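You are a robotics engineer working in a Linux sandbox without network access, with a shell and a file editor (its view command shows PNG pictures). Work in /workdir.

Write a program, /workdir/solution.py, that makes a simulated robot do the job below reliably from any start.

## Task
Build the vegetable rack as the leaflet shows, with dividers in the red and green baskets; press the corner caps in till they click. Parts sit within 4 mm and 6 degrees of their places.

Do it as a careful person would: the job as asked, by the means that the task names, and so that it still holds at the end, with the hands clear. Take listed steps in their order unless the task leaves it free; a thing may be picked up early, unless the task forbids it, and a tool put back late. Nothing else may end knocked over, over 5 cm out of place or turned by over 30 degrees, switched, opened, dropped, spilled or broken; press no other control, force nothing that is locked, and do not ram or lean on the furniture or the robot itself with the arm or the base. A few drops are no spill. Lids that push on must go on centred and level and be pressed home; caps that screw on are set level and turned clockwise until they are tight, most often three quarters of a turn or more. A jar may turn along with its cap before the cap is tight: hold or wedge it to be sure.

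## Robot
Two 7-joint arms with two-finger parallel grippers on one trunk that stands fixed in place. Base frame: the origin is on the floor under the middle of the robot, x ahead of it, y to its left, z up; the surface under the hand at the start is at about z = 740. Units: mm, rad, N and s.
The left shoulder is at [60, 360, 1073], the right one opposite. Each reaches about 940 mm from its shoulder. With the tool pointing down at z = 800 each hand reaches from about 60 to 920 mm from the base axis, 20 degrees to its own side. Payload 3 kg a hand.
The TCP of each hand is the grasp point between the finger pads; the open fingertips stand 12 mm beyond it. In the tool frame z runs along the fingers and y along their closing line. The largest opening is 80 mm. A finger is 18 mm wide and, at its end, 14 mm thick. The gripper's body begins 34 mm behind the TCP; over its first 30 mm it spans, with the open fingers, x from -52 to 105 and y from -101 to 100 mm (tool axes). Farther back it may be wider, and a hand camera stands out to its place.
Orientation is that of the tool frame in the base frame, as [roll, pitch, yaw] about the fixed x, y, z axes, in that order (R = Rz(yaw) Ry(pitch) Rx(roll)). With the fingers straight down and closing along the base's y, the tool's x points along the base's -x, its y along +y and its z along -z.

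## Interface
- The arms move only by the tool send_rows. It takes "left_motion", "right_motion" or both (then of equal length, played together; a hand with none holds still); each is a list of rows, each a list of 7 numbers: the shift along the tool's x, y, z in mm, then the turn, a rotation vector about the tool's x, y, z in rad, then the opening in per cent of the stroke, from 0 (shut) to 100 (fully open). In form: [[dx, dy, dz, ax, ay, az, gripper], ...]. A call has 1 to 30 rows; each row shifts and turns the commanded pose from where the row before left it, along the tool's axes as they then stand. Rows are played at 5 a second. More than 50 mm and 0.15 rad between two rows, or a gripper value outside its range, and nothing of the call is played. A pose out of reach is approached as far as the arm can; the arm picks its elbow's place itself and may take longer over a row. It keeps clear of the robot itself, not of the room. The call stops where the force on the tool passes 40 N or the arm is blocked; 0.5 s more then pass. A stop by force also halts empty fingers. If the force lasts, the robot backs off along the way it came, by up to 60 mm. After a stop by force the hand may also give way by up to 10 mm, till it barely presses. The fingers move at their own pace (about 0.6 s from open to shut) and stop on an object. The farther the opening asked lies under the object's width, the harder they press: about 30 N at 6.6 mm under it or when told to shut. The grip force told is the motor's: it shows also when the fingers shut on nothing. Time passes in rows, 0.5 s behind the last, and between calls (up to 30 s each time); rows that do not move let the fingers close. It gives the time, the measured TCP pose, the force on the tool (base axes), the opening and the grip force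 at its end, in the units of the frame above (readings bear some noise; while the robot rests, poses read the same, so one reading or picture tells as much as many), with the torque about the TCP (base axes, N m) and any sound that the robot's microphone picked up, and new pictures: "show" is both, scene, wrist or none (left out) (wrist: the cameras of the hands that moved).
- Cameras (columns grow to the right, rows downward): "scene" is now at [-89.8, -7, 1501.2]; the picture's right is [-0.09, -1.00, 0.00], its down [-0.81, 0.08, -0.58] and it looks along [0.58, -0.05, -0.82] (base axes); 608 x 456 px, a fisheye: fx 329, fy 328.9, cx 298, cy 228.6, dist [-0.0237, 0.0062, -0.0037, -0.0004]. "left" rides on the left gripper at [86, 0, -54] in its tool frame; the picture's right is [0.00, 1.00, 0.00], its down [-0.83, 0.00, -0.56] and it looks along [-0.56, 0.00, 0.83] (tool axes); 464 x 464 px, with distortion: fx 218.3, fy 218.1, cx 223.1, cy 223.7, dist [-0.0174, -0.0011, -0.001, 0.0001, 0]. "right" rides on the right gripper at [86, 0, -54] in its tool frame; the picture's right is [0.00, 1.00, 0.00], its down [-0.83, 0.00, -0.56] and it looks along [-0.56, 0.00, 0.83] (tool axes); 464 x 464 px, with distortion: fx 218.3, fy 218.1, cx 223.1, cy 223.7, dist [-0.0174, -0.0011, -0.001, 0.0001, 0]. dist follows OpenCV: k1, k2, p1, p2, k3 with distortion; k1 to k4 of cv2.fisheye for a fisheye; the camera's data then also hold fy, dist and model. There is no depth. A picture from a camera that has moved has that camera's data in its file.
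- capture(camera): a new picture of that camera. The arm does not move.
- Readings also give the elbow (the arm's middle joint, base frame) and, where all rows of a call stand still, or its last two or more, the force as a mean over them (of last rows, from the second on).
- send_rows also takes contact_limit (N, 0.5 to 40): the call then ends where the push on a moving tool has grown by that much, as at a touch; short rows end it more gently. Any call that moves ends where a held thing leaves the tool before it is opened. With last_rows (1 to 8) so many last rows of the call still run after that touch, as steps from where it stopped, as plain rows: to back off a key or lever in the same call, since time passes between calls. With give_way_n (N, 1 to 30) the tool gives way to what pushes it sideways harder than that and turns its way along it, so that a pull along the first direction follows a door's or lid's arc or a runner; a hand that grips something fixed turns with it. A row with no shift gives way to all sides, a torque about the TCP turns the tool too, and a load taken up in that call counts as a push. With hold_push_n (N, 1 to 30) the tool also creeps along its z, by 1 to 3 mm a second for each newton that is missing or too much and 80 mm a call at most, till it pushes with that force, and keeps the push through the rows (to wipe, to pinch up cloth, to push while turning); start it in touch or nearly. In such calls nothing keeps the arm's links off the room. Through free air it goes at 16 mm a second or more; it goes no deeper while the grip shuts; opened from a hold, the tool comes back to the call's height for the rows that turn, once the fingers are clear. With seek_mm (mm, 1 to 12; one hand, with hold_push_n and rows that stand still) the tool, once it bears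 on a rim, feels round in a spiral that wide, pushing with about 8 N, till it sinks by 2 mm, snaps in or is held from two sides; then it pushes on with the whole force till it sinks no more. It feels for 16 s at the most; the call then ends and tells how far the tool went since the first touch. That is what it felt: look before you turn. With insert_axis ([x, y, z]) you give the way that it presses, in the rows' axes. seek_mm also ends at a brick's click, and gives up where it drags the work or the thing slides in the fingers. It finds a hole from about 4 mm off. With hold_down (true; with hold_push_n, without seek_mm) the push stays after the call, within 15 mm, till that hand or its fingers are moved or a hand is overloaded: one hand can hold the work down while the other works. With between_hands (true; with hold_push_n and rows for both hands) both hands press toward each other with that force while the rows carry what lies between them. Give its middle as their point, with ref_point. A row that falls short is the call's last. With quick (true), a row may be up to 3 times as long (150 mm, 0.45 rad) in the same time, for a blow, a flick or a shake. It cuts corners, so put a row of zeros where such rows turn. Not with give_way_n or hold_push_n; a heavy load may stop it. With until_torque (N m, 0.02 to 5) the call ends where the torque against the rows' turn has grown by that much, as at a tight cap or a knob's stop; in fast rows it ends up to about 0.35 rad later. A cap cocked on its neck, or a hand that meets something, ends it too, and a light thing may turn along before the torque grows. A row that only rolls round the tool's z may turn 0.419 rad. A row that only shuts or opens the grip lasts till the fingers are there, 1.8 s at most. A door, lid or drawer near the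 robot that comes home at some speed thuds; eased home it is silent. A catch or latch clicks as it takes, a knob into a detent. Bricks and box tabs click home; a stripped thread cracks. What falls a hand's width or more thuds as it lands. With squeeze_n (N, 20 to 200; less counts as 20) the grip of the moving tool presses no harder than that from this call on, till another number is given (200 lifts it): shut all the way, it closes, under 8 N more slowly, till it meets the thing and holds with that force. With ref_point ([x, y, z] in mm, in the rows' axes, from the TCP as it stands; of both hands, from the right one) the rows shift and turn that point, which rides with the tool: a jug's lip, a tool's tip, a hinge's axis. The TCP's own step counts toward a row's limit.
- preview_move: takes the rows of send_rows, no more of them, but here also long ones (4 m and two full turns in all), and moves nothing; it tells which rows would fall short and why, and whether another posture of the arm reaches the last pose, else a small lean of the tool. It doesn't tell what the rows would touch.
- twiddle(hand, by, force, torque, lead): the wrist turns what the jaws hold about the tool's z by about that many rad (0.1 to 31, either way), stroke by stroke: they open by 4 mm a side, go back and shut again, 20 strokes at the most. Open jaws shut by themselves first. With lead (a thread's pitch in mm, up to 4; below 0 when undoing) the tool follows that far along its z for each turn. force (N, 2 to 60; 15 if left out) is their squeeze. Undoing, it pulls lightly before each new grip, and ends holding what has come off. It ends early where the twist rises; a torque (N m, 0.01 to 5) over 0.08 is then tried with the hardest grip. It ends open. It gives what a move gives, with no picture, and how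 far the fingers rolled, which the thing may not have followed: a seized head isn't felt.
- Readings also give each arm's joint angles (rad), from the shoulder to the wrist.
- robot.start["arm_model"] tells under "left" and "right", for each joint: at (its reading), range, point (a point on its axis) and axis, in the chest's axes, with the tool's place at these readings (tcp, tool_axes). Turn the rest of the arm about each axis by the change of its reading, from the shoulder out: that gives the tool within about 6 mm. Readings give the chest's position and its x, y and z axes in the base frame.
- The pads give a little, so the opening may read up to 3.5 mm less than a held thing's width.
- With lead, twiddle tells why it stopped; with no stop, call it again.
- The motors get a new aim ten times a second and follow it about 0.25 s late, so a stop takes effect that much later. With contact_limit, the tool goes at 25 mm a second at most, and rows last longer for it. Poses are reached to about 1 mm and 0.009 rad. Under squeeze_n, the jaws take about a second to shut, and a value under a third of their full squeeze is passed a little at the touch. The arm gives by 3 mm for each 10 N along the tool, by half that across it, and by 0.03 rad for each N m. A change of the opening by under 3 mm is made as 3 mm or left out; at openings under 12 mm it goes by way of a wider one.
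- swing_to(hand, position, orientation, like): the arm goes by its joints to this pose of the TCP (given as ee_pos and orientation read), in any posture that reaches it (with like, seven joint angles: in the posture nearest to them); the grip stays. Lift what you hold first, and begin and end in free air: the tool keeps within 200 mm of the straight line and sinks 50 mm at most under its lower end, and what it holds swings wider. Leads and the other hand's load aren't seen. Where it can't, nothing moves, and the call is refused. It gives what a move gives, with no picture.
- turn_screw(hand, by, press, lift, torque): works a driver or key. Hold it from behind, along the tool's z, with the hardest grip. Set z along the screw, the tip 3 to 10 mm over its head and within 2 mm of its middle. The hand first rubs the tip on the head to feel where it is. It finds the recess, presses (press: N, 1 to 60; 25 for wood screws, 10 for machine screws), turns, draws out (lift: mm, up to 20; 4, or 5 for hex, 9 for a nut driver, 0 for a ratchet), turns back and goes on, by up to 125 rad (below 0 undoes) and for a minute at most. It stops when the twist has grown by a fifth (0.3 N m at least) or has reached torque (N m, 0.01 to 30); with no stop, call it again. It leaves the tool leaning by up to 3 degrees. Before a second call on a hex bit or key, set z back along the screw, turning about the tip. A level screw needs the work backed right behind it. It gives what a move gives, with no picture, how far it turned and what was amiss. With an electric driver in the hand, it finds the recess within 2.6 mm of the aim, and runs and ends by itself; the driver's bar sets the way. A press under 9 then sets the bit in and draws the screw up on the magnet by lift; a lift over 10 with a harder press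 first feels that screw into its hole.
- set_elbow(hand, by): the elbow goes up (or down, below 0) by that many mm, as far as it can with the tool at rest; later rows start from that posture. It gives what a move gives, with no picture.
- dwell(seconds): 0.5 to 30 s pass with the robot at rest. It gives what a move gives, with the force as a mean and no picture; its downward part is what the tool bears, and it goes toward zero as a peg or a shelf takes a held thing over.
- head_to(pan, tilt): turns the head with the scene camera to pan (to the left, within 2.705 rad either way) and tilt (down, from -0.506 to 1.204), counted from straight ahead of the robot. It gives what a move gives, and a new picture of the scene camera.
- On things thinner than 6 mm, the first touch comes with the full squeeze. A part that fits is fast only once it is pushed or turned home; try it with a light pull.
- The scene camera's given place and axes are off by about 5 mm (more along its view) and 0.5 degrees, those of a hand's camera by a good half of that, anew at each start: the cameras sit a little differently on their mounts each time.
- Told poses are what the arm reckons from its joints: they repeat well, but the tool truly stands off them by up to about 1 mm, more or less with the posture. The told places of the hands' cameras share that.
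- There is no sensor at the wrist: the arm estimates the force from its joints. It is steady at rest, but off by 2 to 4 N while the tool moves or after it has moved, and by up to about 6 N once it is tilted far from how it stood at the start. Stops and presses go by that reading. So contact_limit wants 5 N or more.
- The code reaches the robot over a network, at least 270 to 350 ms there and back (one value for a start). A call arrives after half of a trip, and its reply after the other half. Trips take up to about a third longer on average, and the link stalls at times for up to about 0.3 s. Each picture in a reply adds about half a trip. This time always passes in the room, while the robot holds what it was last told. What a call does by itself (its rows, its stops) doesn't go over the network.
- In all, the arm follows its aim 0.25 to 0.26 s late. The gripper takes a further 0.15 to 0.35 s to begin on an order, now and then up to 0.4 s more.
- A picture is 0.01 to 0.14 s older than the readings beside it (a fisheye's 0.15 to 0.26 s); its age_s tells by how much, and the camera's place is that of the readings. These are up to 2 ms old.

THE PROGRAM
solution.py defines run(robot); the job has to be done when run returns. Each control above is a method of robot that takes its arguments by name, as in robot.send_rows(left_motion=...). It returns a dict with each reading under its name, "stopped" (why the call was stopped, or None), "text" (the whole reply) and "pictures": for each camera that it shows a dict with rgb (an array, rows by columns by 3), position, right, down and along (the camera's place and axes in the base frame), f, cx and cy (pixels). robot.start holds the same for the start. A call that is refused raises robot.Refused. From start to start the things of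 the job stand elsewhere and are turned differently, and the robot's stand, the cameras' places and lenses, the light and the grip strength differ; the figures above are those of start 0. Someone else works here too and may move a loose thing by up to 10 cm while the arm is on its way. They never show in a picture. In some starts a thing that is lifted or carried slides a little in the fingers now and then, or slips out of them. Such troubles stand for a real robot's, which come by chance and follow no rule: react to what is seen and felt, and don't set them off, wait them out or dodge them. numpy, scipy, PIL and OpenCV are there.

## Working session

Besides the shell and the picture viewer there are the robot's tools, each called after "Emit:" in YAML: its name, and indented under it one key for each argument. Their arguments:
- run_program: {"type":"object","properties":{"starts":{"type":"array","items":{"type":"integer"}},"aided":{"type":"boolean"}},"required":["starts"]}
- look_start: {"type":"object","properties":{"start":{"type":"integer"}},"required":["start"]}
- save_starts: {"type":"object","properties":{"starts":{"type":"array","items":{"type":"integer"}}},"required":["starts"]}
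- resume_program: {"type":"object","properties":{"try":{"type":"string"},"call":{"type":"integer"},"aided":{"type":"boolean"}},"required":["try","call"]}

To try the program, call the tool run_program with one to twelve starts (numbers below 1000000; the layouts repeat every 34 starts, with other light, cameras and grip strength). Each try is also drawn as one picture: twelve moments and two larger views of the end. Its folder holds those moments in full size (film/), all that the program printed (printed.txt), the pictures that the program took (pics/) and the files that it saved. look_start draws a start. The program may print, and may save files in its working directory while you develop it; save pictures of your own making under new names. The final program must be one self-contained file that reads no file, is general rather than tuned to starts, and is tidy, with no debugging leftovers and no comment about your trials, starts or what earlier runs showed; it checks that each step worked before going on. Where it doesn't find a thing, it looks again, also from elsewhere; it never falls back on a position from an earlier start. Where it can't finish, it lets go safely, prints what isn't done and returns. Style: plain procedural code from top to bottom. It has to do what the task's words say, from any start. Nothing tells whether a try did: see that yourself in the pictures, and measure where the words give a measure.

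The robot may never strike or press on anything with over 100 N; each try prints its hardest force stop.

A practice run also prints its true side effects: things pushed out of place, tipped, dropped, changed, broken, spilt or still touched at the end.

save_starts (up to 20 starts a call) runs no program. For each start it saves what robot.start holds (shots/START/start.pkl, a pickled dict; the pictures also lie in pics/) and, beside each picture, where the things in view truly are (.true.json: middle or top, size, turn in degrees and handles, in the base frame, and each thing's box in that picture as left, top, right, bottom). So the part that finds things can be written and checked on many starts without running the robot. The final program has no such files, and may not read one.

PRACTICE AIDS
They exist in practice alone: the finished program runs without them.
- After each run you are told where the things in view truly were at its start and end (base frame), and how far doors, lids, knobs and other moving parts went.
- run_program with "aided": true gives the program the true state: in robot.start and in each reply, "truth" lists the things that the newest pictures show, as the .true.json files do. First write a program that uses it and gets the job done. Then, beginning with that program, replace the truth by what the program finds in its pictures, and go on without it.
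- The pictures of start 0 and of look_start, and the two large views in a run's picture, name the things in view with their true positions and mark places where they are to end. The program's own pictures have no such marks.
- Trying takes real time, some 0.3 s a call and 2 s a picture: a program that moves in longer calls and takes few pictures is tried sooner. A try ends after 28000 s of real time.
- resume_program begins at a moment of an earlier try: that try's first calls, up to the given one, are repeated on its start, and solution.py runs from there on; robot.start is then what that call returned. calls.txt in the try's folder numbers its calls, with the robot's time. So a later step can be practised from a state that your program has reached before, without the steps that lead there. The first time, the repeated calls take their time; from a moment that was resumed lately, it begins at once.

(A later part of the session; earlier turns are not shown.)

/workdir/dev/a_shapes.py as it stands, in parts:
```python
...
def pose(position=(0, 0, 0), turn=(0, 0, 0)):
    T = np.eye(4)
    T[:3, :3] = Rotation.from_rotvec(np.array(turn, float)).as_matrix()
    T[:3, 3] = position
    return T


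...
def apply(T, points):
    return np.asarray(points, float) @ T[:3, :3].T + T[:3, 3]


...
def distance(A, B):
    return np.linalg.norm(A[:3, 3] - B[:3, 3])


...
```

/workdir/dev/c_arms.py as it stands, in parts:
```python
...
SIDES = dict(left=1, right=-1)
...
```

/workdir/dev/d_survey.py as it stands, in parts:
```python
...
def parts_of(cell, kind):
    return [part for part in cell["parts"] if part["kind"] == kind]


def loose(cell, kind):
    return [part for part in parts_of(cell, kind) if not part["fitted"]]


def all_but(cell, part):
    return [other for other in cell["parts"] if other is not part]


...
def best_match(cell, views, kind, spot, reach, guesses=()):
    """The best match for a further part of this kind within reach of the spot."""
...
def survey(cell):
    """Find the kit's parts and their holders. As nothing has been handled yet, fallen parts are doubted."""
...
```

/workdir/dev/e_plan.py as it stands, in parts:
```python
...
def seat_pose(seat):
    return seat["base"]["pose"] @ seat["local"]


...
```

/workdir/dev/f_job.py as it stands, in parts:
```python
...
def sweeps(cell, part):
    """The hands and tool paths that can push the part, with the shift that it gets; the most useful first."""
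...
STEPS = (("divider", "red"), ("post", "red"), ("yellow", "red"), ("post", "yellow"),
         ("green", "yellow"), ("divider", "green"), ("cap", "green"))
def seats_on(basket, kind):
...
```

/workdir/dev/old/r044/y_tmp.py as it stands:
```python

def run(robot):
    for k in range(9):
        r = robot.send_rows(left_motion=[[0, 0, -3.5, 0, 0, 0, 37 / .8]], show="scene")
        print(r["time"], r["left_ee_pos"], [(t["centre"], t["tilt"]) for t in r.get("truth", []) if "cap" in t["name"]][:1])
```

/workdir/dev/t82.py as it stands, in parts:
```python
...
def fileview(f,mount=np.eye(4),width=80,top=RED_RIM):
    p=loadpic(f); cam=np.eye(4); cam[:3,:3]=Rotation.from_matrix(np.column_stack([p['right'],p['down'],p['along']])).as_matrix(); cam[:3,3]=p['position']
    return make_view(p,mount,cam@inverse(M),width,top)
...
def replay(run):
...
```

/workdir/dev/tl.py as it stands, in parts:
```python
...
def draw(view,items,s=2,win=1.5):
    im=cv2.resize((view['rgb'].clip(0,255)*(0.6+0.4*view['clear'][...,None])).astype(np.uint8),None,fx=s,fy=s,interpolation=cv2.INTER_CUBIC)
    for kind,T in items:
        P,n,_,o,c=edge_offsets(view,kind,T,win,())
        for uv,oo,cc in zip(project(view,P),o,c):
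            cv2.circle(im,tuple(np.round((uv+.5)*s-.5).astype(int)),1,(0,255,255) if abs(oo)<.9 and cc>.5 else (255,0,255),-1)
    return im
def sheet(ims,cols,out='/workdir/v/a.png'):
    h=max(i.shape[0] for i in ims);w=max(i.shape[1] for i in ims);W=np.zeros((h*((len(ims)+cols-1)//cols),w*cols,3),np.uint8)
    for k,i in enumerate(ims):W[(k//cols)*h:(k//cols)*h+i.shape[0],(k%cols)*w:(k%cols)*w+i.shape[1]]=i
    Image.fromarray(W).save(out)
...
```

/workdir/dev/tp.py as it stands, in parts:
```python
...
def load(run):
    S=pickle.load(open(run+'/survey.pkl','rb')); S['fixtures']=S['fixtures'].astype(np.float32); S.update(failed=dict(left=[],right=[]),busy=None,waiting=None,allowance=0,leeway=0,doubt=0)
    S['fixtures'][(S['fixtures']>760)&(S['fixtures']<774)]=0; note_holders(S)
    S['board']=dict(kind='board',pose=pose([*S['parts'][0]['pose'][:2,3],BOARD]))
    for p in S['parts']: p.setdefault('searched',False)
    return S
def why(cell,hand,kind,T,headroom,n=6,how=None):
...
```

```bash
cd /workdir/dev; cat y_tmp.py; echo ----; cat z_debug.py; echo ---; cat mk.sh; cat y_drop.py | head -60
```

```text
def run(robot):
    S = _pickle.load(open("/workdir/runs/043_start370/survey.pkl", "rb"))
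    cell = dict(S, robot=robot, reading=robot.start, clicks=0, busy=None, waiting=None, allowance=0, leeway=0, doubt=0, fixtures=S["fixtures"].astype(np.float32),
                opening=dict.fromkeys(SIDES, 80), failed={hand: [] for hand in SIDES})
    persist(park, cell, "right")
    print(cell["reading"]["right_joint angles"], cell["reading"]["right_ee_pos"])
----


# ======== development only ========
import pickle as _pickle, time as _time
_LOG = open('log.txt', 'w'); _REC = []
def log(*a): print(*a, file=_LOG, flush=True)
np.set_printoptions(precision=2, suppress=True, linewidth=200)
_TRUTH = [None]
def check(kind, T):
    things = [t for t in _TRUTH[0] or [] if kind in t['name']]
    if not things: return ''
    c = apply(T, [0, 0, -25 if kind in BASKETS else 1.5 if kind == 'cap' else 0])
    t = min(things, key=lambda t: np.linalg.norm(c - t['centre']))
    return f"| err {c - t['centre']} tilt {np.degrees(np.arccos(min(1, abs(T[2, 2])))):.0f}/{t['tilt']}"
class _Spy:
    def __init__(s, robot): s.r = robot; s.start = robot.start; s.Refused = robot.Refused; s.n = 0; s.last = robot.start
    def __getattr__(s, name):
        def call(**k):
            r = getattr(s.r, name)(**k); s.n += 1
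            h = 'left' if 'left_motion' in k else 'right' if 'right_motion' in k else k.get('hand')
            extra = [l[:160] for l in r['text'].split('\n') if not l.startswith(('left_', 'right_', 'time', 'chest', 'head', 'truth', 'left joints', 'right joints', 'pictures'))]
            if 'left_ee_pos' in r: s.last = r
            if name == 'send_rows':
                log(s.n, h[0], len(k[h + '_motion']), k.get('contact_limit', ''), 't', r['time'], r[h + '_ee_pos'], r[h + '_orientation'], 'F', r[h + '_ft_force'], 'w', r[h + '_gripper_width'], 'q', np.array(r[h + '_joint angles']), *extra)
            elif name != 'preview_move': log(s.n, name, k.get('camera', ''), *extra[:2])
            if r.get('pictures'): _TRUTH[0] = r.get('truth')
            for c in r.get('pictures', {}):
                _REC.append(dict(tag='', n=s.n, cam=c, truth=r.get('truth'), **{a: b for a, b in s.last.items() if a.startswith(('left_', 'right_'))}))
                _pickle.dump(_REC, open('rec.pkl', 'wb'))
            return r
        return call
_run = run
def run(robot):
    t = _time.time()
    try: _run(_Spy(robot))
    finally: log('cpu', _time.process_time(), 'real', _time.time() - t)
---
#!/bin/bash
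cd /workdir/dev; cat "$@" > ../solution.py; python3 -m py_compile ../solution.py && echo built


# ======== development only: own drops ========
import random as _random
_DROP = dict(rng=None, todo=[], n={})
_KINDS = KINDS_HERE
_insert = insert
def insert(cell, plan):
    D, kind = _DROP, plan["part"]["kind"]
    if D["rng"] is None:
        D["rng"] = _random.Random(str(cell["robot"].start["left_ee_pos"]) + str(cell["robot"].start["pictures"]["scene"]["f"]))
        D["todo"] = [(k, D["rng"].randrange(KIT[k])) for k in _KINDS]
    n = D["n"].get(kind, 0); D["n"][kind] = n + 1
    if (kind, n) in D["todo"] and plan["seat"]["base"]["kind"]:
        hand = plan["hand"]
        rows = rows_through(carrying_way(cell, plan, tool_pose(cell, hand), tool_over(plan, 0)), 0)
        k = D["rng"].randrange(1, max(2, int(0.9 * len(rows))))
        if D["rng"].random() < 0.3: k = D["rng"].randrange(3, 6)
        rows = rows[:k + 1]
        for row in rows[-3:]: row[6] = (plan["how"]["opening"] + 8) / 0.8
        cell["opening"][hand] = plan["how"]["opening"] + 8
        play(cell, hand, rows)
        log("NOTE own drop", kind, n, k, tool_pose(cell, hand)[:3, 3])
        set_jaws(cell, hand, 0)
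        if not holds(cell, plan): raise Hitch("own drop")
    return _insert(cell, plan)
```

```bash
cd /workdir/dev; cat > t85.py <<'E'
from t82 import *
import tp
for r in ('052_start442','052_start443'):
    tp.log=lambda *a:None
    cell,seen=replay('/workdir/runs/'+r)
    pickle.dump({k:cell[k] for k in ('mounts','parts','holders')}|dict(fixtures=cell['fixtures'].astype(np.int16)),open('/workdir/runs/'+r+'/survey.pkl','wb'))
    print([(p['kind'],p['pose'][:3,3].round().tolist()) for p in cell['parts'] if p['kind'] in ('cap','red')])
E
python3 t85.py
```

```text
left [0.14 2.53 4.49] [-1.47  1.25  0.82]
right [ 2.81 -0.33 -0.69] [-3.43  0.37  0.1 ]
[('red', [522.0, -80.0, 810.0]), ('cap', [309.0, -442.0, 764.0]), ('cap', [276.0, 281.0, 764.0]), ('cap', [259.0, -183.0, 752.0]), ('cap', [384.0, 306.0, 764.0])]
left [-1.2   1.11 -3.88] [-0.54  0.71 -1.04]
right [-1.16  1.81 -0.85] [-3.33  2.19 -0.35]
[('red', [621.0, 18.0, 810.0]), ('cap', [486.0, 373.0, 764.0]), ('cap', [465.0, -343.0, 764.0]), ('cap', [353.0, 234.0, 752.0]), ('cap', [409.0, -91.0, 764.0])]
```

```bash
cd /workdir/dev; cat > t86.py <<'E'
from t82 import *
import tp
tp.log=lambda *a:None
def built(cell,upto,count=9):
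    rack=parts_of(cell,'red')[0]['pose'][:3,3]
    for i,(k,carrier) in enumerate(STEPS[:upto+1]):
        ps=sorted(loose(cell,k),key=lambda p:distance(p['pose'],pose(rack))); seats=seats_on(parts_of(cell,carrier)[0],k)
        for p,s in list(zip(ps,seats))[:count if i==upto else 9]: p['pose']=seat_pose(s); p['fitted']=s['filled']=True
    return [s for s in seats if not s['filled']]
def state442():
    run='/workdir/runs/052_start442'; cell=load(run); seats=built(cell,6,0)
    seats.sort(key=lambda s:distance(seat_pose(s),pose([462,23,1030])))
    for p,s in zip(loose(cell,'cap')[1:],seats[1:]): p['pose']=seat_pose(s); p['fitted']=s['filled']=True
    part=loose(cell,'cap')[0]; cell['parts']=all_but(cell,part)
    V=[fileview(f'{run}/pics/{n}_left',cell['mounts']['left'],80,1030) for n in (396,398,400)]
    T,q=best_match(cell,V,'cap',np.array([404,15,763.]),50)
    part.update(pose=T,searched=True); cell['parts'].append(part)
    return cell,part,seats[:1],V,q
if __name__=='__main__':
    cell,part,seats,V,q=state442(); T=part['pose']; print(q,T[:3,3],T[:3,2])
    pickle.dump((cell,seats),open('/tmp/s442.pkl','wb'))
    for hand,path,shift in itertools.islice(sweeps(cell,part),12):
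        print(hand,shift.round(),'tip',apply(path[0],12*Z).round(1),'axis',path[0][:3,2],'y',path[0][:3,1])
    for h in SIDES: why(cell,h,'cap',T,35)
    sheet([draw(v,[('cap',T)],3)[500:1100,400:1000] for v in V],3)
E
python3 t86.py
```

```text
0.7589883913016056 [404.92  12.83 762.66] [-0.82  0.32  0.47]
left True turn 12 grip 23 roll 0.43 lean [ 0.14 -0.3 ] strain/floor/fing/hand/arm [-121.8   -7.4   11.4  -20.6 -120.1]
left True turn 12 grip 22 roll 0.43 lean [ 0.2  -0.44] strain/floor/fing/hand/arm [-108.    -6.7   12.1   -4.8 -138.3]
left True turn 12 grip 15 roll 0.43 lean [ 0.14 -0.3 ] strain/floor/fing/hand/arm [-121.3   -4.5   14.3  -17.6 -116.8]
left True turn 12 grip 14 roll 0.43 lean [ 0.2  -0.44] strain/floor/fing/hand/arm [-107.7   -3.8   15.    -1.9 -136.2]
left True turn 0 grip 8 roll -2.71 lean [ 0.33 -0.71] strain/floor/fing/hand/arm [ -97.8   -2.8   15.9   -5.5 -128.8]
left True turn 0 grip 9 roll -2.71 lean [ 0.39 -0.85] strain/floor/fing/hand/arm [ -98.5   -2.6   16.2    5.3 -113.6]
right True turn 12 grip 23 roll 1.22 lean [-0.31 -0.11] strain/floor/fing/hand/arm [-179.2   -7.4   11.4  -20.6 -122.8]
right True turn 12 grip 22 roll 1.22 lean [-0.45 -0.17] strain/floor/fing/hand/arm [-176.1   -6.7   12.1   -4.8 -119.7]
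right True turn 12 grip 15 roll 1.22 lean [-0.31 -0.11] strain/floor/fing/hand/arm [-179.4   -4.5   14.3  -17.6 -120.1]
right True turn 12 grip 14 roll 1.22 lean [-0.45 -0.16] strain/floor/fing/hand/arm [-176.4   -3.8   15.    -1.9 -117.3]
right True turn 0 grip 8 roll -1.92 lean [-0.73 -0.27] strain/floor/fing/hand/arm [-178.7   -2.8   15.9   -5.5 -111.2]
right True turn 0 grip 9 roll -1.92 lean [-0.87 -0.32] strain/floor/fing/hand/arm [-183.9   -2.6   16.2    5.3 -106.3]
```

View /workdir/v/a.png

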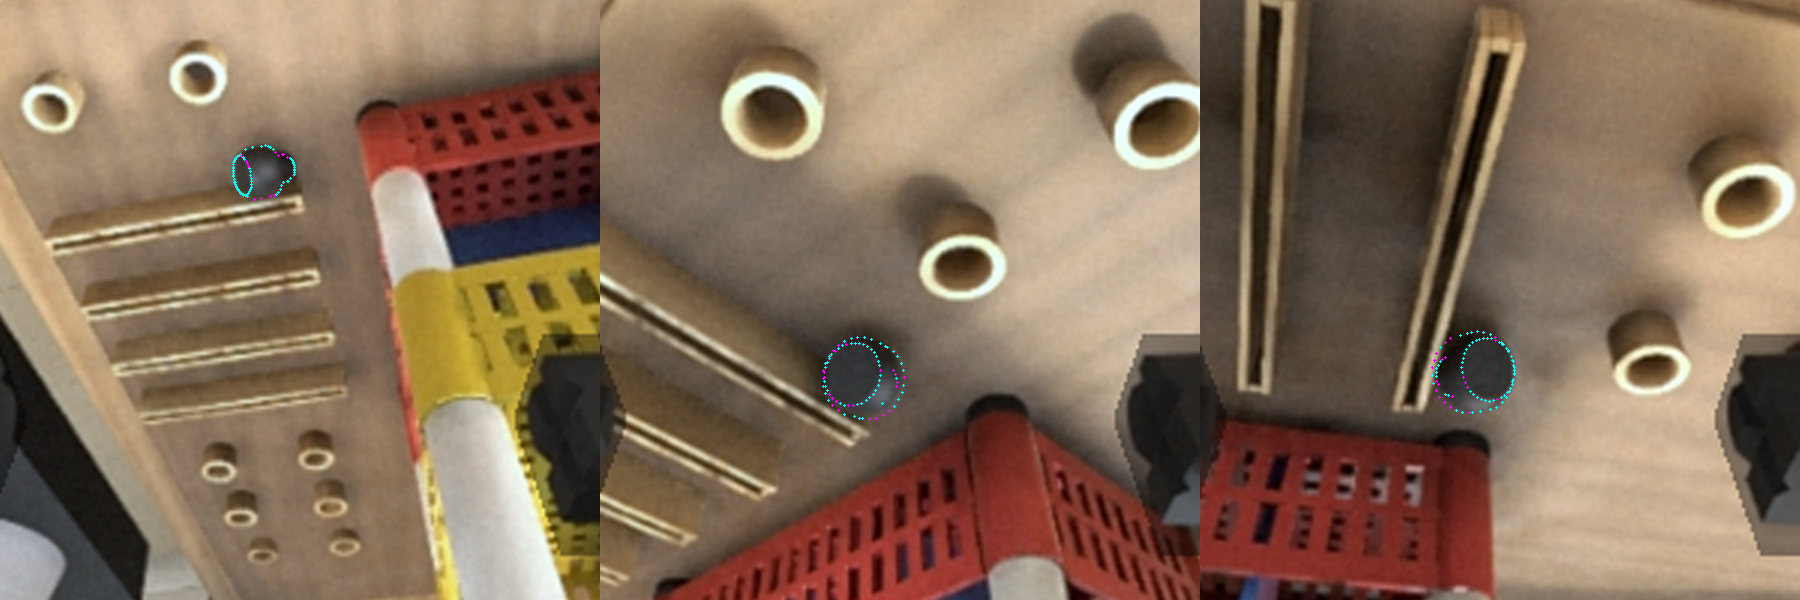

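```bash
cd /workdir/runs/052_start443; ls pics | grep png | sed 's/.png//; s/_left/l/; s/_right/r/' | tr '\n' ' ' | cut -c90-330; python3 - <<'E'
import glob,json,os
for f in sorted(glob.glob('pics/*.json'))[16:62]:
    print(os.path.basename(f)[:5],[round(v) for v in json.load(open(f))['position']],end='; ')
E
cd /workdir/dev; cat /tmp/runs17.txt | wc -w; (time python3 mc.py post $(seq 1 30) > /tmp/mc_post0.txt) 2>&1 | grep real & (time python3 mc.py cap $(seq 1 40) > /tmp/mc_cap0.txt) 2>&1 | grep real; wait; grep -c " ok " /tmp/mc_post0.txt /tmp/mc_cap0.txt; grep -v " ok " /tmp/mc_post0.txt /tmp/mc_cap0.txt; grep -h "sweep" /tmp/mc_post0.txt /tmp/mc_cap0.txt
```

```text
 046l 051l 058l 063l 071l 074l 076l 080r 082r 085r 091l 096l 103l 108l 116l 118l 120l 123l 125l 127l 130l 132l 134l 139l 143l 149l 154l 158l 164l 169l 173l 178l 183l 187l 192l 197l 201l 206l 212r 216r 221r 226r 230r 235r 240r 244r 249r 254l 
046_l [365, 45, 904]; 051_l [535, 55, 946]; 058_l [622, 141, 921]; 063_l [365, -8, 906]; 071_l [618, 150, 1004]; 074_l [508, 87, 1004]; 076_l [503, -38, 1004]; 080_r [502, 40, 976]; 082_r [509, -87, 976]; 085_r [617, -149, 975]; 091_l [546, -19, 958]; 096_l [527, -17, 932]; 103_l [622, 70, 921]; 108_l [424, 229, 927]; 116_l [618, 150, 1003]; 118_l [509, 87, 1005]; 120_l [503, -38, 1004]; 123_l [549, 252, 979]; 125_l [445, 178, 979]; 127_l [453, 54, 980]; 130_l [533, 211, 968]; 132_l [425, 146, 968]; 134_l [421, 22, 968]; 139_l [355, 230, 928]; 143_l [636, -10, 977]; 149_l [636, -10, 962]; 154_l [426, 295, 929]; 158_l [521, -9, 977]; 164_l [520, -9, 963]; 169_l [354, 295, 928]; 173_l [620, 182, 977]; 178_l [618, 184, 962]; 183_l [485, -46, 927]; 187_l [504, 183, 977]; 192_l [502, 184, 962]; 197_l [687, 380, 933]; 201_l [687, 106, 1015]; 206_l [687, 104, 1000]; 212_r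 [372, -207, 927]; 216_r [618, -148, 1086]; 221_r [616, -147, 1071]; 226_r [426, -260, 927]; 230_r [502, -148, 1086]; 235_r [501, -147, 1071]; 240_r [369, -278, 914]; 244_r [614, 52, 1073]; 34
real	0m10.577s
real	1m27.133s
/tmp/mc_post0.txt:0
/tmp/mc_cap0.txt:7
```

```bash
cd /workdir/dev && ls && wc -l a_shapes.py b_vision.py c_arms.py d_survey.py e_plan.py f_job.py && cat f_job.py
```

```text
a_shapes.py
all17.sh
b.sh
b_vision.py
bd.sh
c_arms.py
cam.py
d_survey.py
e1.py
e2.py
e3.py
e4.py
e5.py
e_plan.py
ed.py
f_job.py
final.py
fk.py
fkdata.pkl
lg.sh
lib0.py
lib1.py
mc.py
mk.sh
mont.py
mounts.pkl
nl.sh
o1.txt
o2.txt
old
old1
slips.py
sm.py
t1.py
t10.py
t11.py
t12.py
t13.py
t14.py
t15.py
t16.py
t17.py
t18.py
t19.py
t2.py
t20.py
t21.py
t22.py
t23.py
t24.py
t25.py
t26.py
t27.py
t28.py
t29.py
t3.py
t30.py
t31.py
t32.py
t33.py
t34.py
t35.py
t36.py
t37.py
t38.py
t39.py
t4.py
t40.py
t41.py
t42.py
t43.py
t44.py
t45.py
t46.py
t47.py
t48.py
t49.py
t5.py
t50.py
t51.py
t52.py
t53.py
t54.py
t55.py
t56.py
t57.py
t58.py
t59.py
t6.py
t60.py
t61.py
t62.py
t63.py
t64.py
t65.py
t66.py
t67.py
t68.py
t69.py
t7.py
t70.py
t71.py
t72.py
t73.py
t74.py
t75.py
t76.py
t77.py
t78.py
t79.py
t8.py
t80.py
t81.py
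t82.py
t83.py
t84.py
t85.py
t86.py
t9.py
tl.py
tp.py
y_drop.py
y_res.py
y_seek.py
y_tmp.py
z_debug.py
  222 a_shapes.py
  375 b_vision.py
  308 c_arms.py
  237 d_survey.py
  181 e_plan.py
  483 f_job.py
 1806 total


# ---------------------------------------------------------------- moving one part

def holds(cell, plan):
    least, most = plan["how"]["width"]
    return cell["opening"][plan["hand"]] == 0 and least < jaw_width(cell, plan["hand"]) < most


def pick_up(cell, plan):
    """Look closely at the part, and take hold of it where it is now."""
    hand, how, part = plan["hand"], plan["how"], plan["part"]
    kind = part["kind"]
    cell["busy"], cell["opening"][hand] = hand, how["opening"]
    travel(cell, hand, shifted(tool_poses(plan)[0], how["lookout"] * Z))
    for force in (9, 11):
        T, quality = settle([look(cell, hand)], kind, part["pose"], 6, screens(cell, part))
        log("PRE", kind, round(quality, 2), T[:3, 3] - part["pose"][:3, 3], check(kind, T))
        if quality > SURE:
            part["pose"] = T
        elif quality < 0.3 or not part["searched"]:
            raise Hitch(f"the {NAMES[kind]} wasn't seen where it had been")
        plan["origin"], goal = part["pose"], tool_poses(plan)[0]
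        follow(cell, hand, [shifted(goal, (how["lookout"] - 10) * Z), goal], 5.0, contact_limit=force)
        if distance(tool_pose(cell, hand), goal) < 4:
            set_jaws(cell, hand, 0)
            break
        log("NOTE touched", distance(tool_pose(cell, hand), goal))
        follow(cell, hand, [shifted(goal, how["lookout"] * Z)])
    if not holds(cell, plan):
        log("NOTE missed", distance(tool_pose(cell, hand), goal), jaw_width(cell, hand))
        cell["failed"][hand].append(goal)
        raise Hitch(f"the {NAMES[kind]} wasn't gripped")


def take_aim(cell, plan):
    """With the part above its seat: measure how it lies in the hand and where the rack stands."""
    part, base, view = plan["part"], plan["seat"]["base"], look(cell, plan["hand"])
    kind, expected, closing = part["kind"], view["tool"] @ plan["held"], view["tool"][:3, 1]
    if not holds(cell, plan):
        raise Hitch(f"the {NAMES[kind]} slipped out")
    level = unit(np.cross(Z, closing))
    axes, part["pose"], bar = np.column_stack([level, closing, np.cross(level, closing)]), expected, LIKELY
    for slip in plan["how"]["slips"]:
        T, quality = fit([view], kind, expected, slip, (), axes)
        if quality > bar:
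            part["pose"] = T
        bar = max(bar, 0.65, quality + 0.15)
        if bar > 0.95:
            break
    log("HELD", kind, round(max(bar - .15, 0), 2), (inverse(view["tool"]) @ part["pose"] - plan["held"])[:3, 3], turn_of(inverse(view["tool"]) @ part["pose"] @ inverse(plan["held"])), check(kind, part["pose"]))
    plan["held"] = inverse(view["tool"]) @ part["pose"]
    if base["kind"] in BASKETS and kind not in BASKETS:
        T, quality = fit([view], base["kind"], base["pose"], [6, 6, 2, 0.008, 0.008, 0.03], all_but(cell, base))
        log("RACK", base["kind"], round(quality, 2), T[:3, 3] - base["pose"][:3, 3], round(heading(T) - heading(base["pose"]), 3), check(base["kind"], T))
        if quality < 0.5:
            raise Hitch("the rack wasn't seen where it had been")
        shift_rack(cell, base, T)


def tool_over(plan, height):
    """The tool's pose that has the held part this high above its seat."""
    return shifted(seat_pose(plan["seat"]), height * Z) @ plan["turn"] @ inverse(plan["held"])


def height_left(cell, plan):
    return (tool_pose(cell, plan["hand"]) @ plan["held"] - seat_pose(plan["seat"]))[2, 3]


def carry(cell, plan):
    follow(cell, plan["hand"], carrying_way(cell, plan, tool_pose(cell, plan["hand"]), tool_over(plan, 0)))


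def feel_for_hole(cell, hand):
    """With the held part resting on its seat's rim: feel round till it sinks in."""
    down = -tool_pose(cell, hand)[2, :3]
    with contextlib.suppress(Hitch):
        play(cell, hand, [[0] * 7] * 5, hold_push_n=9, seek_mm=7, insert_axis=down.tolist())


def insert(cell, plan):
    """Carry the held part to its seat and push it home.

    If it meets the rim, the hole is felt for; if that fails too, the grip is trusted in place of the picture.
    """
    hand, part, depth, clicks = plan["hand"], plan["part"], plan["how"]["depth"], cell["clicks"]
    carry(cell, plan)
    for feel, trust_grip in ((False, False), (True, False), (True, True), (True, False)):
        aim = tool_over(plan, 0)
        take_aim(cell, plan)
        if distance(aim, tool_over(plan, 0)) > 5:
            follow(cell, hand, [tool_over(plan, depth + 16)])
            take_aim(cell, plan)
        if trust_grip:
            plan["held"] = inverse(plan["grip"])
        follow(cell, hand, [tool_over(plan, max(depth + 12, height_left(cell, plan) * trust_grip))], 15.0)
        touched = follow(cell, hand, [tool_over(plan, -9)], 4.0, contact_limit=8)
        if feel and touched and cell["clicks"] == clicks and height_left(cell, plan) > depth - 7:
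            log("NOTE feel", height_left(cell, plan).round(1))
            feel_for_hole(cell, hand)
        left = height_left(cell, plan)
        log("DOWN", part["kind"], feel, touched, left.round(1))
        if cell["clicks"] > clicks or left < depth - 7 and (touched or left > -7):
            if plan["seat"]["base"]["kind"] and (left > 2.5 or part["kind"] == "cap"):
                lift(cell, hand, -max(left, 0) - 9, 3.0, contact_limit=18)
                log("PUSH", height_left(cell, plan).round(1), cell["clicks"])
            part["pose"] = seat_pose(plan["seat"]) @ plan["turn"]
            return
        lift(cell, hand, max(depth - left, 0) + 16)
    raise Hitch(f"the {NAMES[part['kind']]} won't go in")


def let_go(cell, plan):
    set_jaws(cell, plan["hand"], plan["how"]["opening"])
    lift(cell, plan["hand"], 50)


def press_cap(cell, hand, cap):
    """Press a cap with the tips of the shut fingers until it clicks."""
    clicks, above = cell["clicks"], tool_pose(cell, hand)
    set_jaws(cell, hand, 0)
    follow(cell, hand, [shifted(above, cap["pose"][:3, 3] + 28 * Z - apply(above, 10 * Z))])
    for force in (20, 32):
        if cell["clicks"] == clicks:
            lift(cell, hand, -27, 3.0, contact_limit=force)
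            lift(cell, hand, 12)
    follow(cell, hand, [above])
    log("NOTE pressed", cell["clicks"] - clicks)


def look_across(cell, hand, T):
    """A picture of an upright divider's face."""
    poses = np.array([hanging(T[:3, 3] + 75 * Z, heading(T) + side * np.pi / 2) for side in (-1, 1)])
    return look_from(cell, hand, poses[abs(about_shoulder(hand, poses)[:, 3] + 0.4).argmin()], T[:3, 3])


def sits_home(cell, views, part):
    T, agreement = fit(views, part["kind"], part["pose"], [3, 3, 8, 0.03, 0.03, 0.02], all_but(cell, part))
    off = inverse(part["pose"]) @ T
    log("HOME", part["kind"], round(agreement, 2), off[:3, 3], turn_of(off), check(part["kind"], T))
    enough = 0.75 if part["kind"] == "divider" else 0.5
    return agreement > enough and -5.5 < off[2, 3] < 3.5 and np.hypot(*off[:2, 3]) < 6 and off[2, 2] > np.cos(0.08)


def deliver(cell, plan):
    """Put the held part in its seat, let go, and see that a part of the rack sits as it should."""
    hand, part, seat, clicks = plan["hand"], plan["part"], plan["seat"], cell["clicks"]
    insert(cell, plan)
    let_go(cell, plan)
    if seat["base"]["kind"]:
        if part["kind"] == "cap" and cell["clicks"] == clicks:
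            press_cap(cell, hand, part)
        view = look_across(cell, hand, part["pose"]) if part["kind"] == "divider" else look(cell, hand)
        if not (sits_home(cell, [view], part)
                or sits_home(cell, views_round(cell, part["pose"][:3, 3] - 20 * Z), part)):
            raise Hitch(f"the {NAMES[part['kind']]} doesn't sit in its place")
        part["fitted"] = seat["filled"] = True


def find_again(cell, part, spot):
    """Find the rack and a part that has got away. As that may stand anywhere, the arms keep higher meanwhile."""
    cell["parts"], cell["allowance"] = all_but(cell, part), 10 if part["kind"] == "cap" else 70
    persist(find_rack, cell)
    persist(search, cell, part["kind"], [spot])
    cell["allowance"] = 0


def recover(cell, plan):
    """After a hitch: set down what the hand still holds, and find the rack and the part anew."""
    hand, part = plan["hand"], plan["part"]
    spot = part["pose"][:3, 3]
    if "blocked" in (cell["reading"]["stopped"] or ""):
        cell["failed"][hand] += [tool_poses(plan)[holds(cell, plan)]] * 10
    if holds(cell, plan):
        cell["failed"][hand].append(tool_poses(plan)[1])
        spot = plan["origin"][:3, 3]
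        unwind(cell, hand)
        try:
            insert(cell, dict(plan, seat=spot_seat(plan["origin"]), turn=np.eye(4)))
        except Hitch:
            if holds(cell, plan):
                lift(cell, hand, TABLE - tool_pose(cell, hand)[2, 3], 5.0, contact_limit=8)
    if cell["opening"][hand] == 0:
        spot = (tool_pose(cell, hand) @ plan["held"])[:3, 3]
    with contextlib.suppress(Hitch):
        let_go(cell, plan)
    find_again(cell, part, spot)


def transfer(cell, parts, seats, liking=no_liking):
    """Bring one of the parts into one of the seats. Returns whether there was a way to."""
    plan = choose(cell, parts, seats, liking)
    if plan:
        try:
            pick_up(cell, plan)
            deliver(cell, plan)
        except Hitch as hitch:
            log("HITCH", hitch)
            recover(cell, plan)
            raise
    return bool(plan)


def persist(action, cell, *arguments):
    """Do the action, beginning again after each hitch."""
    for _ in range(14):
        try:
            return action(cell, *arguments)
        except Hitch as hitch:
            print(f"Trying again, as {hitch}.")
            for hand in SIDES:
                unwind(cell, hand)
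    raise Failure("a step keeps going wrong")


# ---------------------------------------------------------------- parts that lie awkwardly

def stands(cell, kind):
    """Free places to stand a part at: for a basket beside the rack, else a holder; a cap also fits a post's ring."""
    if kind in BASKETS:
        rack, heights = parts_of(cell, "red")[0]["pose"], padded(relief(cell, parts_of(cell, kind)[0]), 8)
        poses = [shifted(rack, [x, y, BOARD + BASKET_HEIGHT - RED_RIM])
                 for x, y in grid((-15, 15), (-330, -270, 270, 330))]
        return [spot_seat(T) for T in poses if heights[map_cells(apply(T, SHAPES[kind]["cloud"]))].max() < BOARD]
    heights, poses = padded(relief(cell), 0), []
    for holder in cell["holders"]:
        top = apply(holder["pose"], HOLDERS[holder["kind"]])
        if heights[map_cells(top)].max() < top[0, 2] + 3:
            if holder["kind"] == kind:
                poses.append(holder["pose"])
            elif (holder["kind"], kind) == ("post", "cap"):
                poses.append(pose([*holder["pose"][:2, 3], RING_TOP]))
    return [spot_seat(T) for T in poses]


def clearings(cell, kind):
    """Open places on the board to lay a post or a cap down at, turned various ways."""
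    rack, heights, rests = parts_of(cell, "red")[0]["pose"], padded(relief(cell), 14), RESTS[kind][1]
    poses = [shifted(rest, [*(rack[:2, 3] + spot), BOARD])
             for spot in grid((-170, -85, 0), (-355, -250, 250, 355)) for rest in rests[::len(rests) // 4]]
    return [spot_seat(T) for T in poses if heights[map_cells(apply(T, SHAPES[kind]["cloud"]))].max() < BOARD]


def rate_stops(cell, kind, stops, seats):
    """Note at each place to set a part down at how awkward the way on from there to a seat is."""
    parts = [dict(kind=kind, pose=seat_pose(stop)) for stop in stops]
    plans = all_plans(cell, parts, seats, no_liking, HANDLING[kind]) if stops else []
    for stop, part in zip(stops, parts):
        stop["onward"] = 10 + min(200, *(plan["cost"] for plan in plans if plan["part"] is part))
    return stops


def way_on(part, seat):
    return seat.get("onward", 0)


def regrip(cell, parts, seats, liking=way_on):
    """Bring a part to a seat or, where that is awkward, stand it down on the way to take a better grip."""
    kind = parts[0]["kind"]
    return transfer(cell, parts, seats + rate_stops(cell, kind, stands(cell, kind), seats), liking)


def lay_open(cell, parts, seats):
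    """Lay a fallen part down in the open, where a better grip gets at it."""
    kind = parts[0]["kind"]
    stops = rate_stops(cell, kind, clearings(cell, kind), seats + stands(cell, kind))
    return transfer(cell, parts, [stop for stop in stops if stop["onward"] < 50], way_on)


def hand_over(cell, parts, seats):
    """Pick up a flat divider or an upturned cap, and pass it to the other hand, which takes it to a seat."""
    kind, middle = parts[0]["kind"], parts_of(cell, "red")[0]["pose"][1, 3]
    meetings = [spot_seat(pose([x, middle, z], yaw * Z) @ shown)
                for x, z, yaw in grid((420, 500), (1020, 1180), span(0.4, 0.4)) for shown in PASSING[kind]["shown"]]
    plan = giving = choose(cell, parts, meetings, how=PASSING[kind])
    if not giving:
        return False
    giver, part, stops = giving["hand"], giving["part"], rate_stops(cell, kind, stands(cell, kind), seats)
    try:
        pick_up(cell, giving)
        carry(cell, giving)
        follow(cell, giver, [tool_over(giving, 0)])
        part["pose"], cell["waiting"] = tool_pose(cell, giver) @ giving["held"], giver
        taking = choose(cell, [part], seats + stops, way_on)
        if not taking:
            raise Hitch(f"the other hand can't take the {kind}")
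        pick_up(cell, taking)
        plan = taking
        set_jaws(cell, giver, giving["how"]["opening"])
        follow(cell, giver, [tool_pose(cell, giver) @ pose(-110 * Z)])
        cell["waiting"], plan["origin"] = None, seat_pose([*stops, plan["seat"]][0])
        park(cell, giver)
        deliver(cell, plan)
    except Hitch as hitch:
        log("HITCH", hitch)
        if cell["waiting"] and plan is giving:
            set_jaws(cell, other_hand(giver), 40)
            park(cell, other_hand(giver))
        cell["waiting"] = None
        recover(cell, plan)
        raise
    return True


def clear_round(cell, parts, seats, bar=np.inf):
    """Move a standing part that keeps the hand from these parts to an empty holder farther off."""
    goals = seats + stands(cell, parts[0]["kind"])
    for other in loose(cell, "divider") + loose(cell, "post") + loose(cell, "cap"):
        apart, without = gap(other["pose"], parts), dict(cell, parts=all_but(cell, other))
        if 0 < apart < 170 and best_plan(without, parts, goals, no_liking, handling(parts))["cost"] < bar:
            stops = [stop for stop in stands(cell, other["kind"]) if gap(seat_pose(stop), parts) > apart + 30]
            if transfer(cell, [other], stops, lambda _, stop: -gap(seat_pose(stop), parts) / 15):
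                return True
    return False


def openness(heights, level, enough):
    """A map of how far each spot is from anything that rises above the level."""
    return np.minimum(MAP_CELL * cv2.distanceTransform(np.uint8(heights < level), cv2.DIST_L2, 3), enough)


def pick_cost(cell, part, maps):
    how = handling([part])
    return min(grip_costs(cell, hand, how, part["kind"], part["pose"], maps, how["lookout"]).min() for hand in SIDES)


def pushes(cell, part):
    """The ways that the part is free to be pushed, each with how far, and a cost for where it ends."""
    rest, cloud = relief(cell, part), apply(part["pose"], SHAPES[part["kind"]]["cloud"])
    floor, rack, maps = cloud[:, 2].min(), parts_of(cell, "red")[0]["pose"][:2, 3], clearances(rest)
    room = openness(rest, floor + 25, 130) + openness(rest, floor + 5, 45)
    for spin in SPINS:
        blocked = rise_needed(rest, cloud + np.arange(10, 90, 10)[:, None, None] * spin[:3, 0]) > 4
        length = 10 * np.append(blocked, True).argmax()
        if length >= 20:
            end = shifted(part["pose"], length * spin[:3, 0])
            overhang = np.maximum(abs(end[:2, 3] - rack + [75, 0]) - [135, 360], 0).sum()
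            awkward = min(pick_cost(cell, dict(part, pose=end), maps), 30)
            yield spin, length, awkward + overhang / 2 - room[map_cells(end[:3, 3])] / 3


def sweeps(cell, part):
    """The hands and tool paths that can push the part, with the shift that it gets; the most useful first."""
    kind, middle, rest = part["kind"], part["pose"][:3, 3], relief(cell, part)
    cloud, maps, options = apply(part["pose"], SHAPES[kind]["cloud"]), clearances(relief(cell)), []
    for (spin, length, outcome), hand in itertools.product(pushes(cell, part), SIDES):
        way = spin[:3, 0]
        rear = pose([*(middle + way * ((cloud - middle) @ way).min())[:2], cloud[:, 2].min()])
        backs = [pose(-back * way) for back in (16, 23, 33)]
        costs = grip_costs(cell, hand, dict(SWEEPING, turns=backs), kind, rear, maps, 0) + outcome
        options += [(cost + z, hand, length * way, rear @ back @ grip)
                    for cost, (back, (grip, z)) in zip(costs.ravel(), itertools.product(backs, SWEEPING["grips"]))
                    if np.isfinite(cost) and z < 0.7 * np.ptp(cloud[:, 2])]
    fingers, body = padded(rest, 0), padded(np.maximum(rest, BOARD), 3)
    for _, hand, shift, start in sorted(options, key=lambda option: option[0]):
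        path = np.array([shifted(start, share * (shift + 12 * unit(shift))) for share in np.linspace(0, 1, 8)])
        if max(rise_needed(fingers, carried(path, finger_cloud(0))).max(),
               rise_needed(body, carried(path, HAND_CLOUD)).max()) < 0:
            yield hand, path, shift


def sweep(cell, parts, seats):
    """Push a part that no grip gets at into the open, with the shut fingers."""
    for hand, path, shift in itertools.islice(sweeps(cell, parts[0]), 60):
        approach = route(cell, hand, tool_pose(cell, hand), shifted(path[0], 35 * Z))
        if falls_short(cell, hand, [*thinned(approach), path[0], path[-1]]):
            continue
        log("NOTE sweep", hand, shift, path[0][:3, 3], path[0][:3, 2])
        make_room(cell, hand)
        cell["opening"][hand] = 0
        cell["failed"][hand].append(path[0])
        follow(cell, hand, approach[1:])
        with contextlib.suppress(Hitch):
            if not follow(cell, hand, [path[0]], 5.0, contact_limit=9):
                follow(cell, hand, [path[-1]], 5.0, contact_limit=9)
            lift(cell, hand, 50)
        find_again(cell, parts[0], parts[0]["pose"][:3, 3] + shift)
        return True
    return False


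def boxed_in(cell):
    """The caps that the finished rack would make hard to get at, each with the cost of taking it now and then."""
    heights = cell["fixtures"].copy()
    tower = box_points(box(-116, 116, -71, 71, 0, RACK_TOP - RED_RIM), 3.0)
    add_to_map(heights, apply(parts_of(cell, "red")[0]["pose"], tower))
    maps = [clearances(each) for each in (cell["fixtures"], relief(cell), heights)]
    costs = [(cap, *(pick_cost(cell, cap, margins) for margins in maps)) for cap in loose(cell, "cap")]
    return [(cap, now, then) for cap, at_best, now, then in costs if then > at_best + 2]


def make_way(cell, last_chance):
    """Move a cap that the rack would box in to the farthest empty ring, once that is easy or can't wait."""
    rack, boxed = parts_of(cell, "red")[0]["pose"], boxed_in(cell)
    rings = [ring for ring in stands(cell, "cap") if distance(seat_pose(ring), rack) > 240]
    caps, bar = [cap for cap, now, then in boxed if now < then], 50 if last_chance else 16
    if last_chance and any(clear_round(cell, [cap], rings, min(costs)) for cap, *costs in boxed if min(costs) > 8):
        make_way(cell, last_chance)
    elif caps and rings and best_plan(cell, caps, rings, no_liking, HANDLING["cap"])["cost"] < bar:
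        transfer(cell, caps, rings, lambda cap, ring: -distance(seat_pose(ring), rack) / 15)


# ---------------------------------------------------------------- the leaflet's steps

STEPS = (("divider", "red"), ("post", "red"), ("yellow", "red"), ("post", "yellow"),
         ("green", "yellow"), ("divider", "green"), ("cap", "green"))


def seats_on(basket, kind):
    if kind in BASKETS:
        places = [pose((POST_BODY + BASKET_HEIGHT) * Z)]
    elif kind == "divider":
        places = [pose([x, 0, DIVIDER_HALF[2] - BASKET_FLOOR], np.pi / 2 * Z) for x in SLOTS]
    else:
        places = [pose([x, y, POST_BODY / 2 if kind == "post" else 0]) for x, y in SOCKETS]
    return [dict(base=basket, local=place, filled=False) for place in places]


def gap(T, parts, default=0):
    return min([distance(T, part["pose"]) for part in parts], default=default)


def fit_one(cell, kind, seats, caps_matter):
    """Fill one of the seats: with a part that has strayed, else with one that is in a stray's way, else with any.

    Seats next to a stray or a cap that would be boxed in are filled last. Where there is no way, the part is looked
    at anew, and tighter ways are allowed next time, as the hand comes down gently and stops at a touch.
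    """
    parts, caps = loose(cell, kind), [cap for cap, *_ in boxed_in(cell)] if caps_matter else []
    strays = [part for part in parts if part["searched"]]
    beside = [part for part in parts if not part["searched"] and gap(part["pose"], strays, np.inf) < 140]

    def liking(part, seat):
        hemmed_in = caps if part["searched"] else caps + strays
        return way_on(part, seat) or (gap(part["pose"], hemmed_in) - gap(seat_pose(seat), hemmed_in)) / 15

    direct = functools.partial(transfer, liking=liking)
    ways = [direct if kind == "divider" else functools.partial(regrip, liking=liking)]
    ways += [lay_open] * (kind in ("post", "cap")) + [hand_over] * (kind in PASSING)
    options = [*itertools.product(ways, [strays]), (direct, beside), (clear_round, strays), (sweep, strays),
               *itertools.product([direct, *ways, sweep], [parts])]
    if not any(chosen and way(cell, chosen, seats) for way, chosen in options):
        if cell["leeway"] > 8:
            raise Failure(f"no grip gets a {NAMES[kind]} to its place")
        find_again(cell, parts[0], parts[0]["pose"][:3, 3])
        cell["leeway"] += 3
    if not any(seat["filled"] for seat in seats):
        raise Hitch(f"the {NAMES[kind]} needs a new grip")


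def do_step(cell, kind, carrier):
    seats, caps_matter = seats_on(parts_of(cell, carrier)[0], kind), (kind, carrier) == ("post", "red")
    while seats:
        if not loose(cell, kind):
            persist(search, cell, kind, [])
        persist(fit_one, cell, kind, seats, caps_matter)
        seats, cell["leeway"] = [seat for seat in seats if not seat["filled"]], 0
        if caps_matter:
            persist(make_way, cell, len(seats) < 2)


def run(robot):
    cell = dict(robot=robot, reading=robot.start, parts=[], holders=[], clicks=0, busy=None, waiting=None,
                allowance=0, leeway=0, doubt=0, fixtures=np.full(MAP_SIZE, 1020, np.float32),
                opening=dict.fromkeys(SIDES, 80), mounts=dict.fromkeys(SIDES, np.eye(4)),
                failed={hand: [] for hand in SIDES})
    steps = list(STEPS)
    try:
        persist(survey, cell)
        _pickle.dump({k: v for k, v in cell.items() if k in ("mounts", "parts", "holders")} | dict(fixtures=cell["fixtures"].astype(np.int16)), open("survey.pkl", "wb"))
        while steps:
            do_step(cell, *steps[0])
            steps.pop(0)
        print(f"The rack is built; {cell['clicks']} clicks were heard.")
    except (Failure, robot.Refused) as trouble:
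        left_over = ", ".join(f"{NAMES[kind]}{'s' * (kind not in BASKETS)} on the {NAMES[carrier]}"
                              for kind, carrier in steps)
        print(f"Stopped, as {trouble}. Not done: {left_over}.")
    for hand in SIDES:
        try:
            persist(park, cell, hand)
        except Failure as trouble:
            print(f"The {hand} arm isn't parked, as {trouble}.")
```

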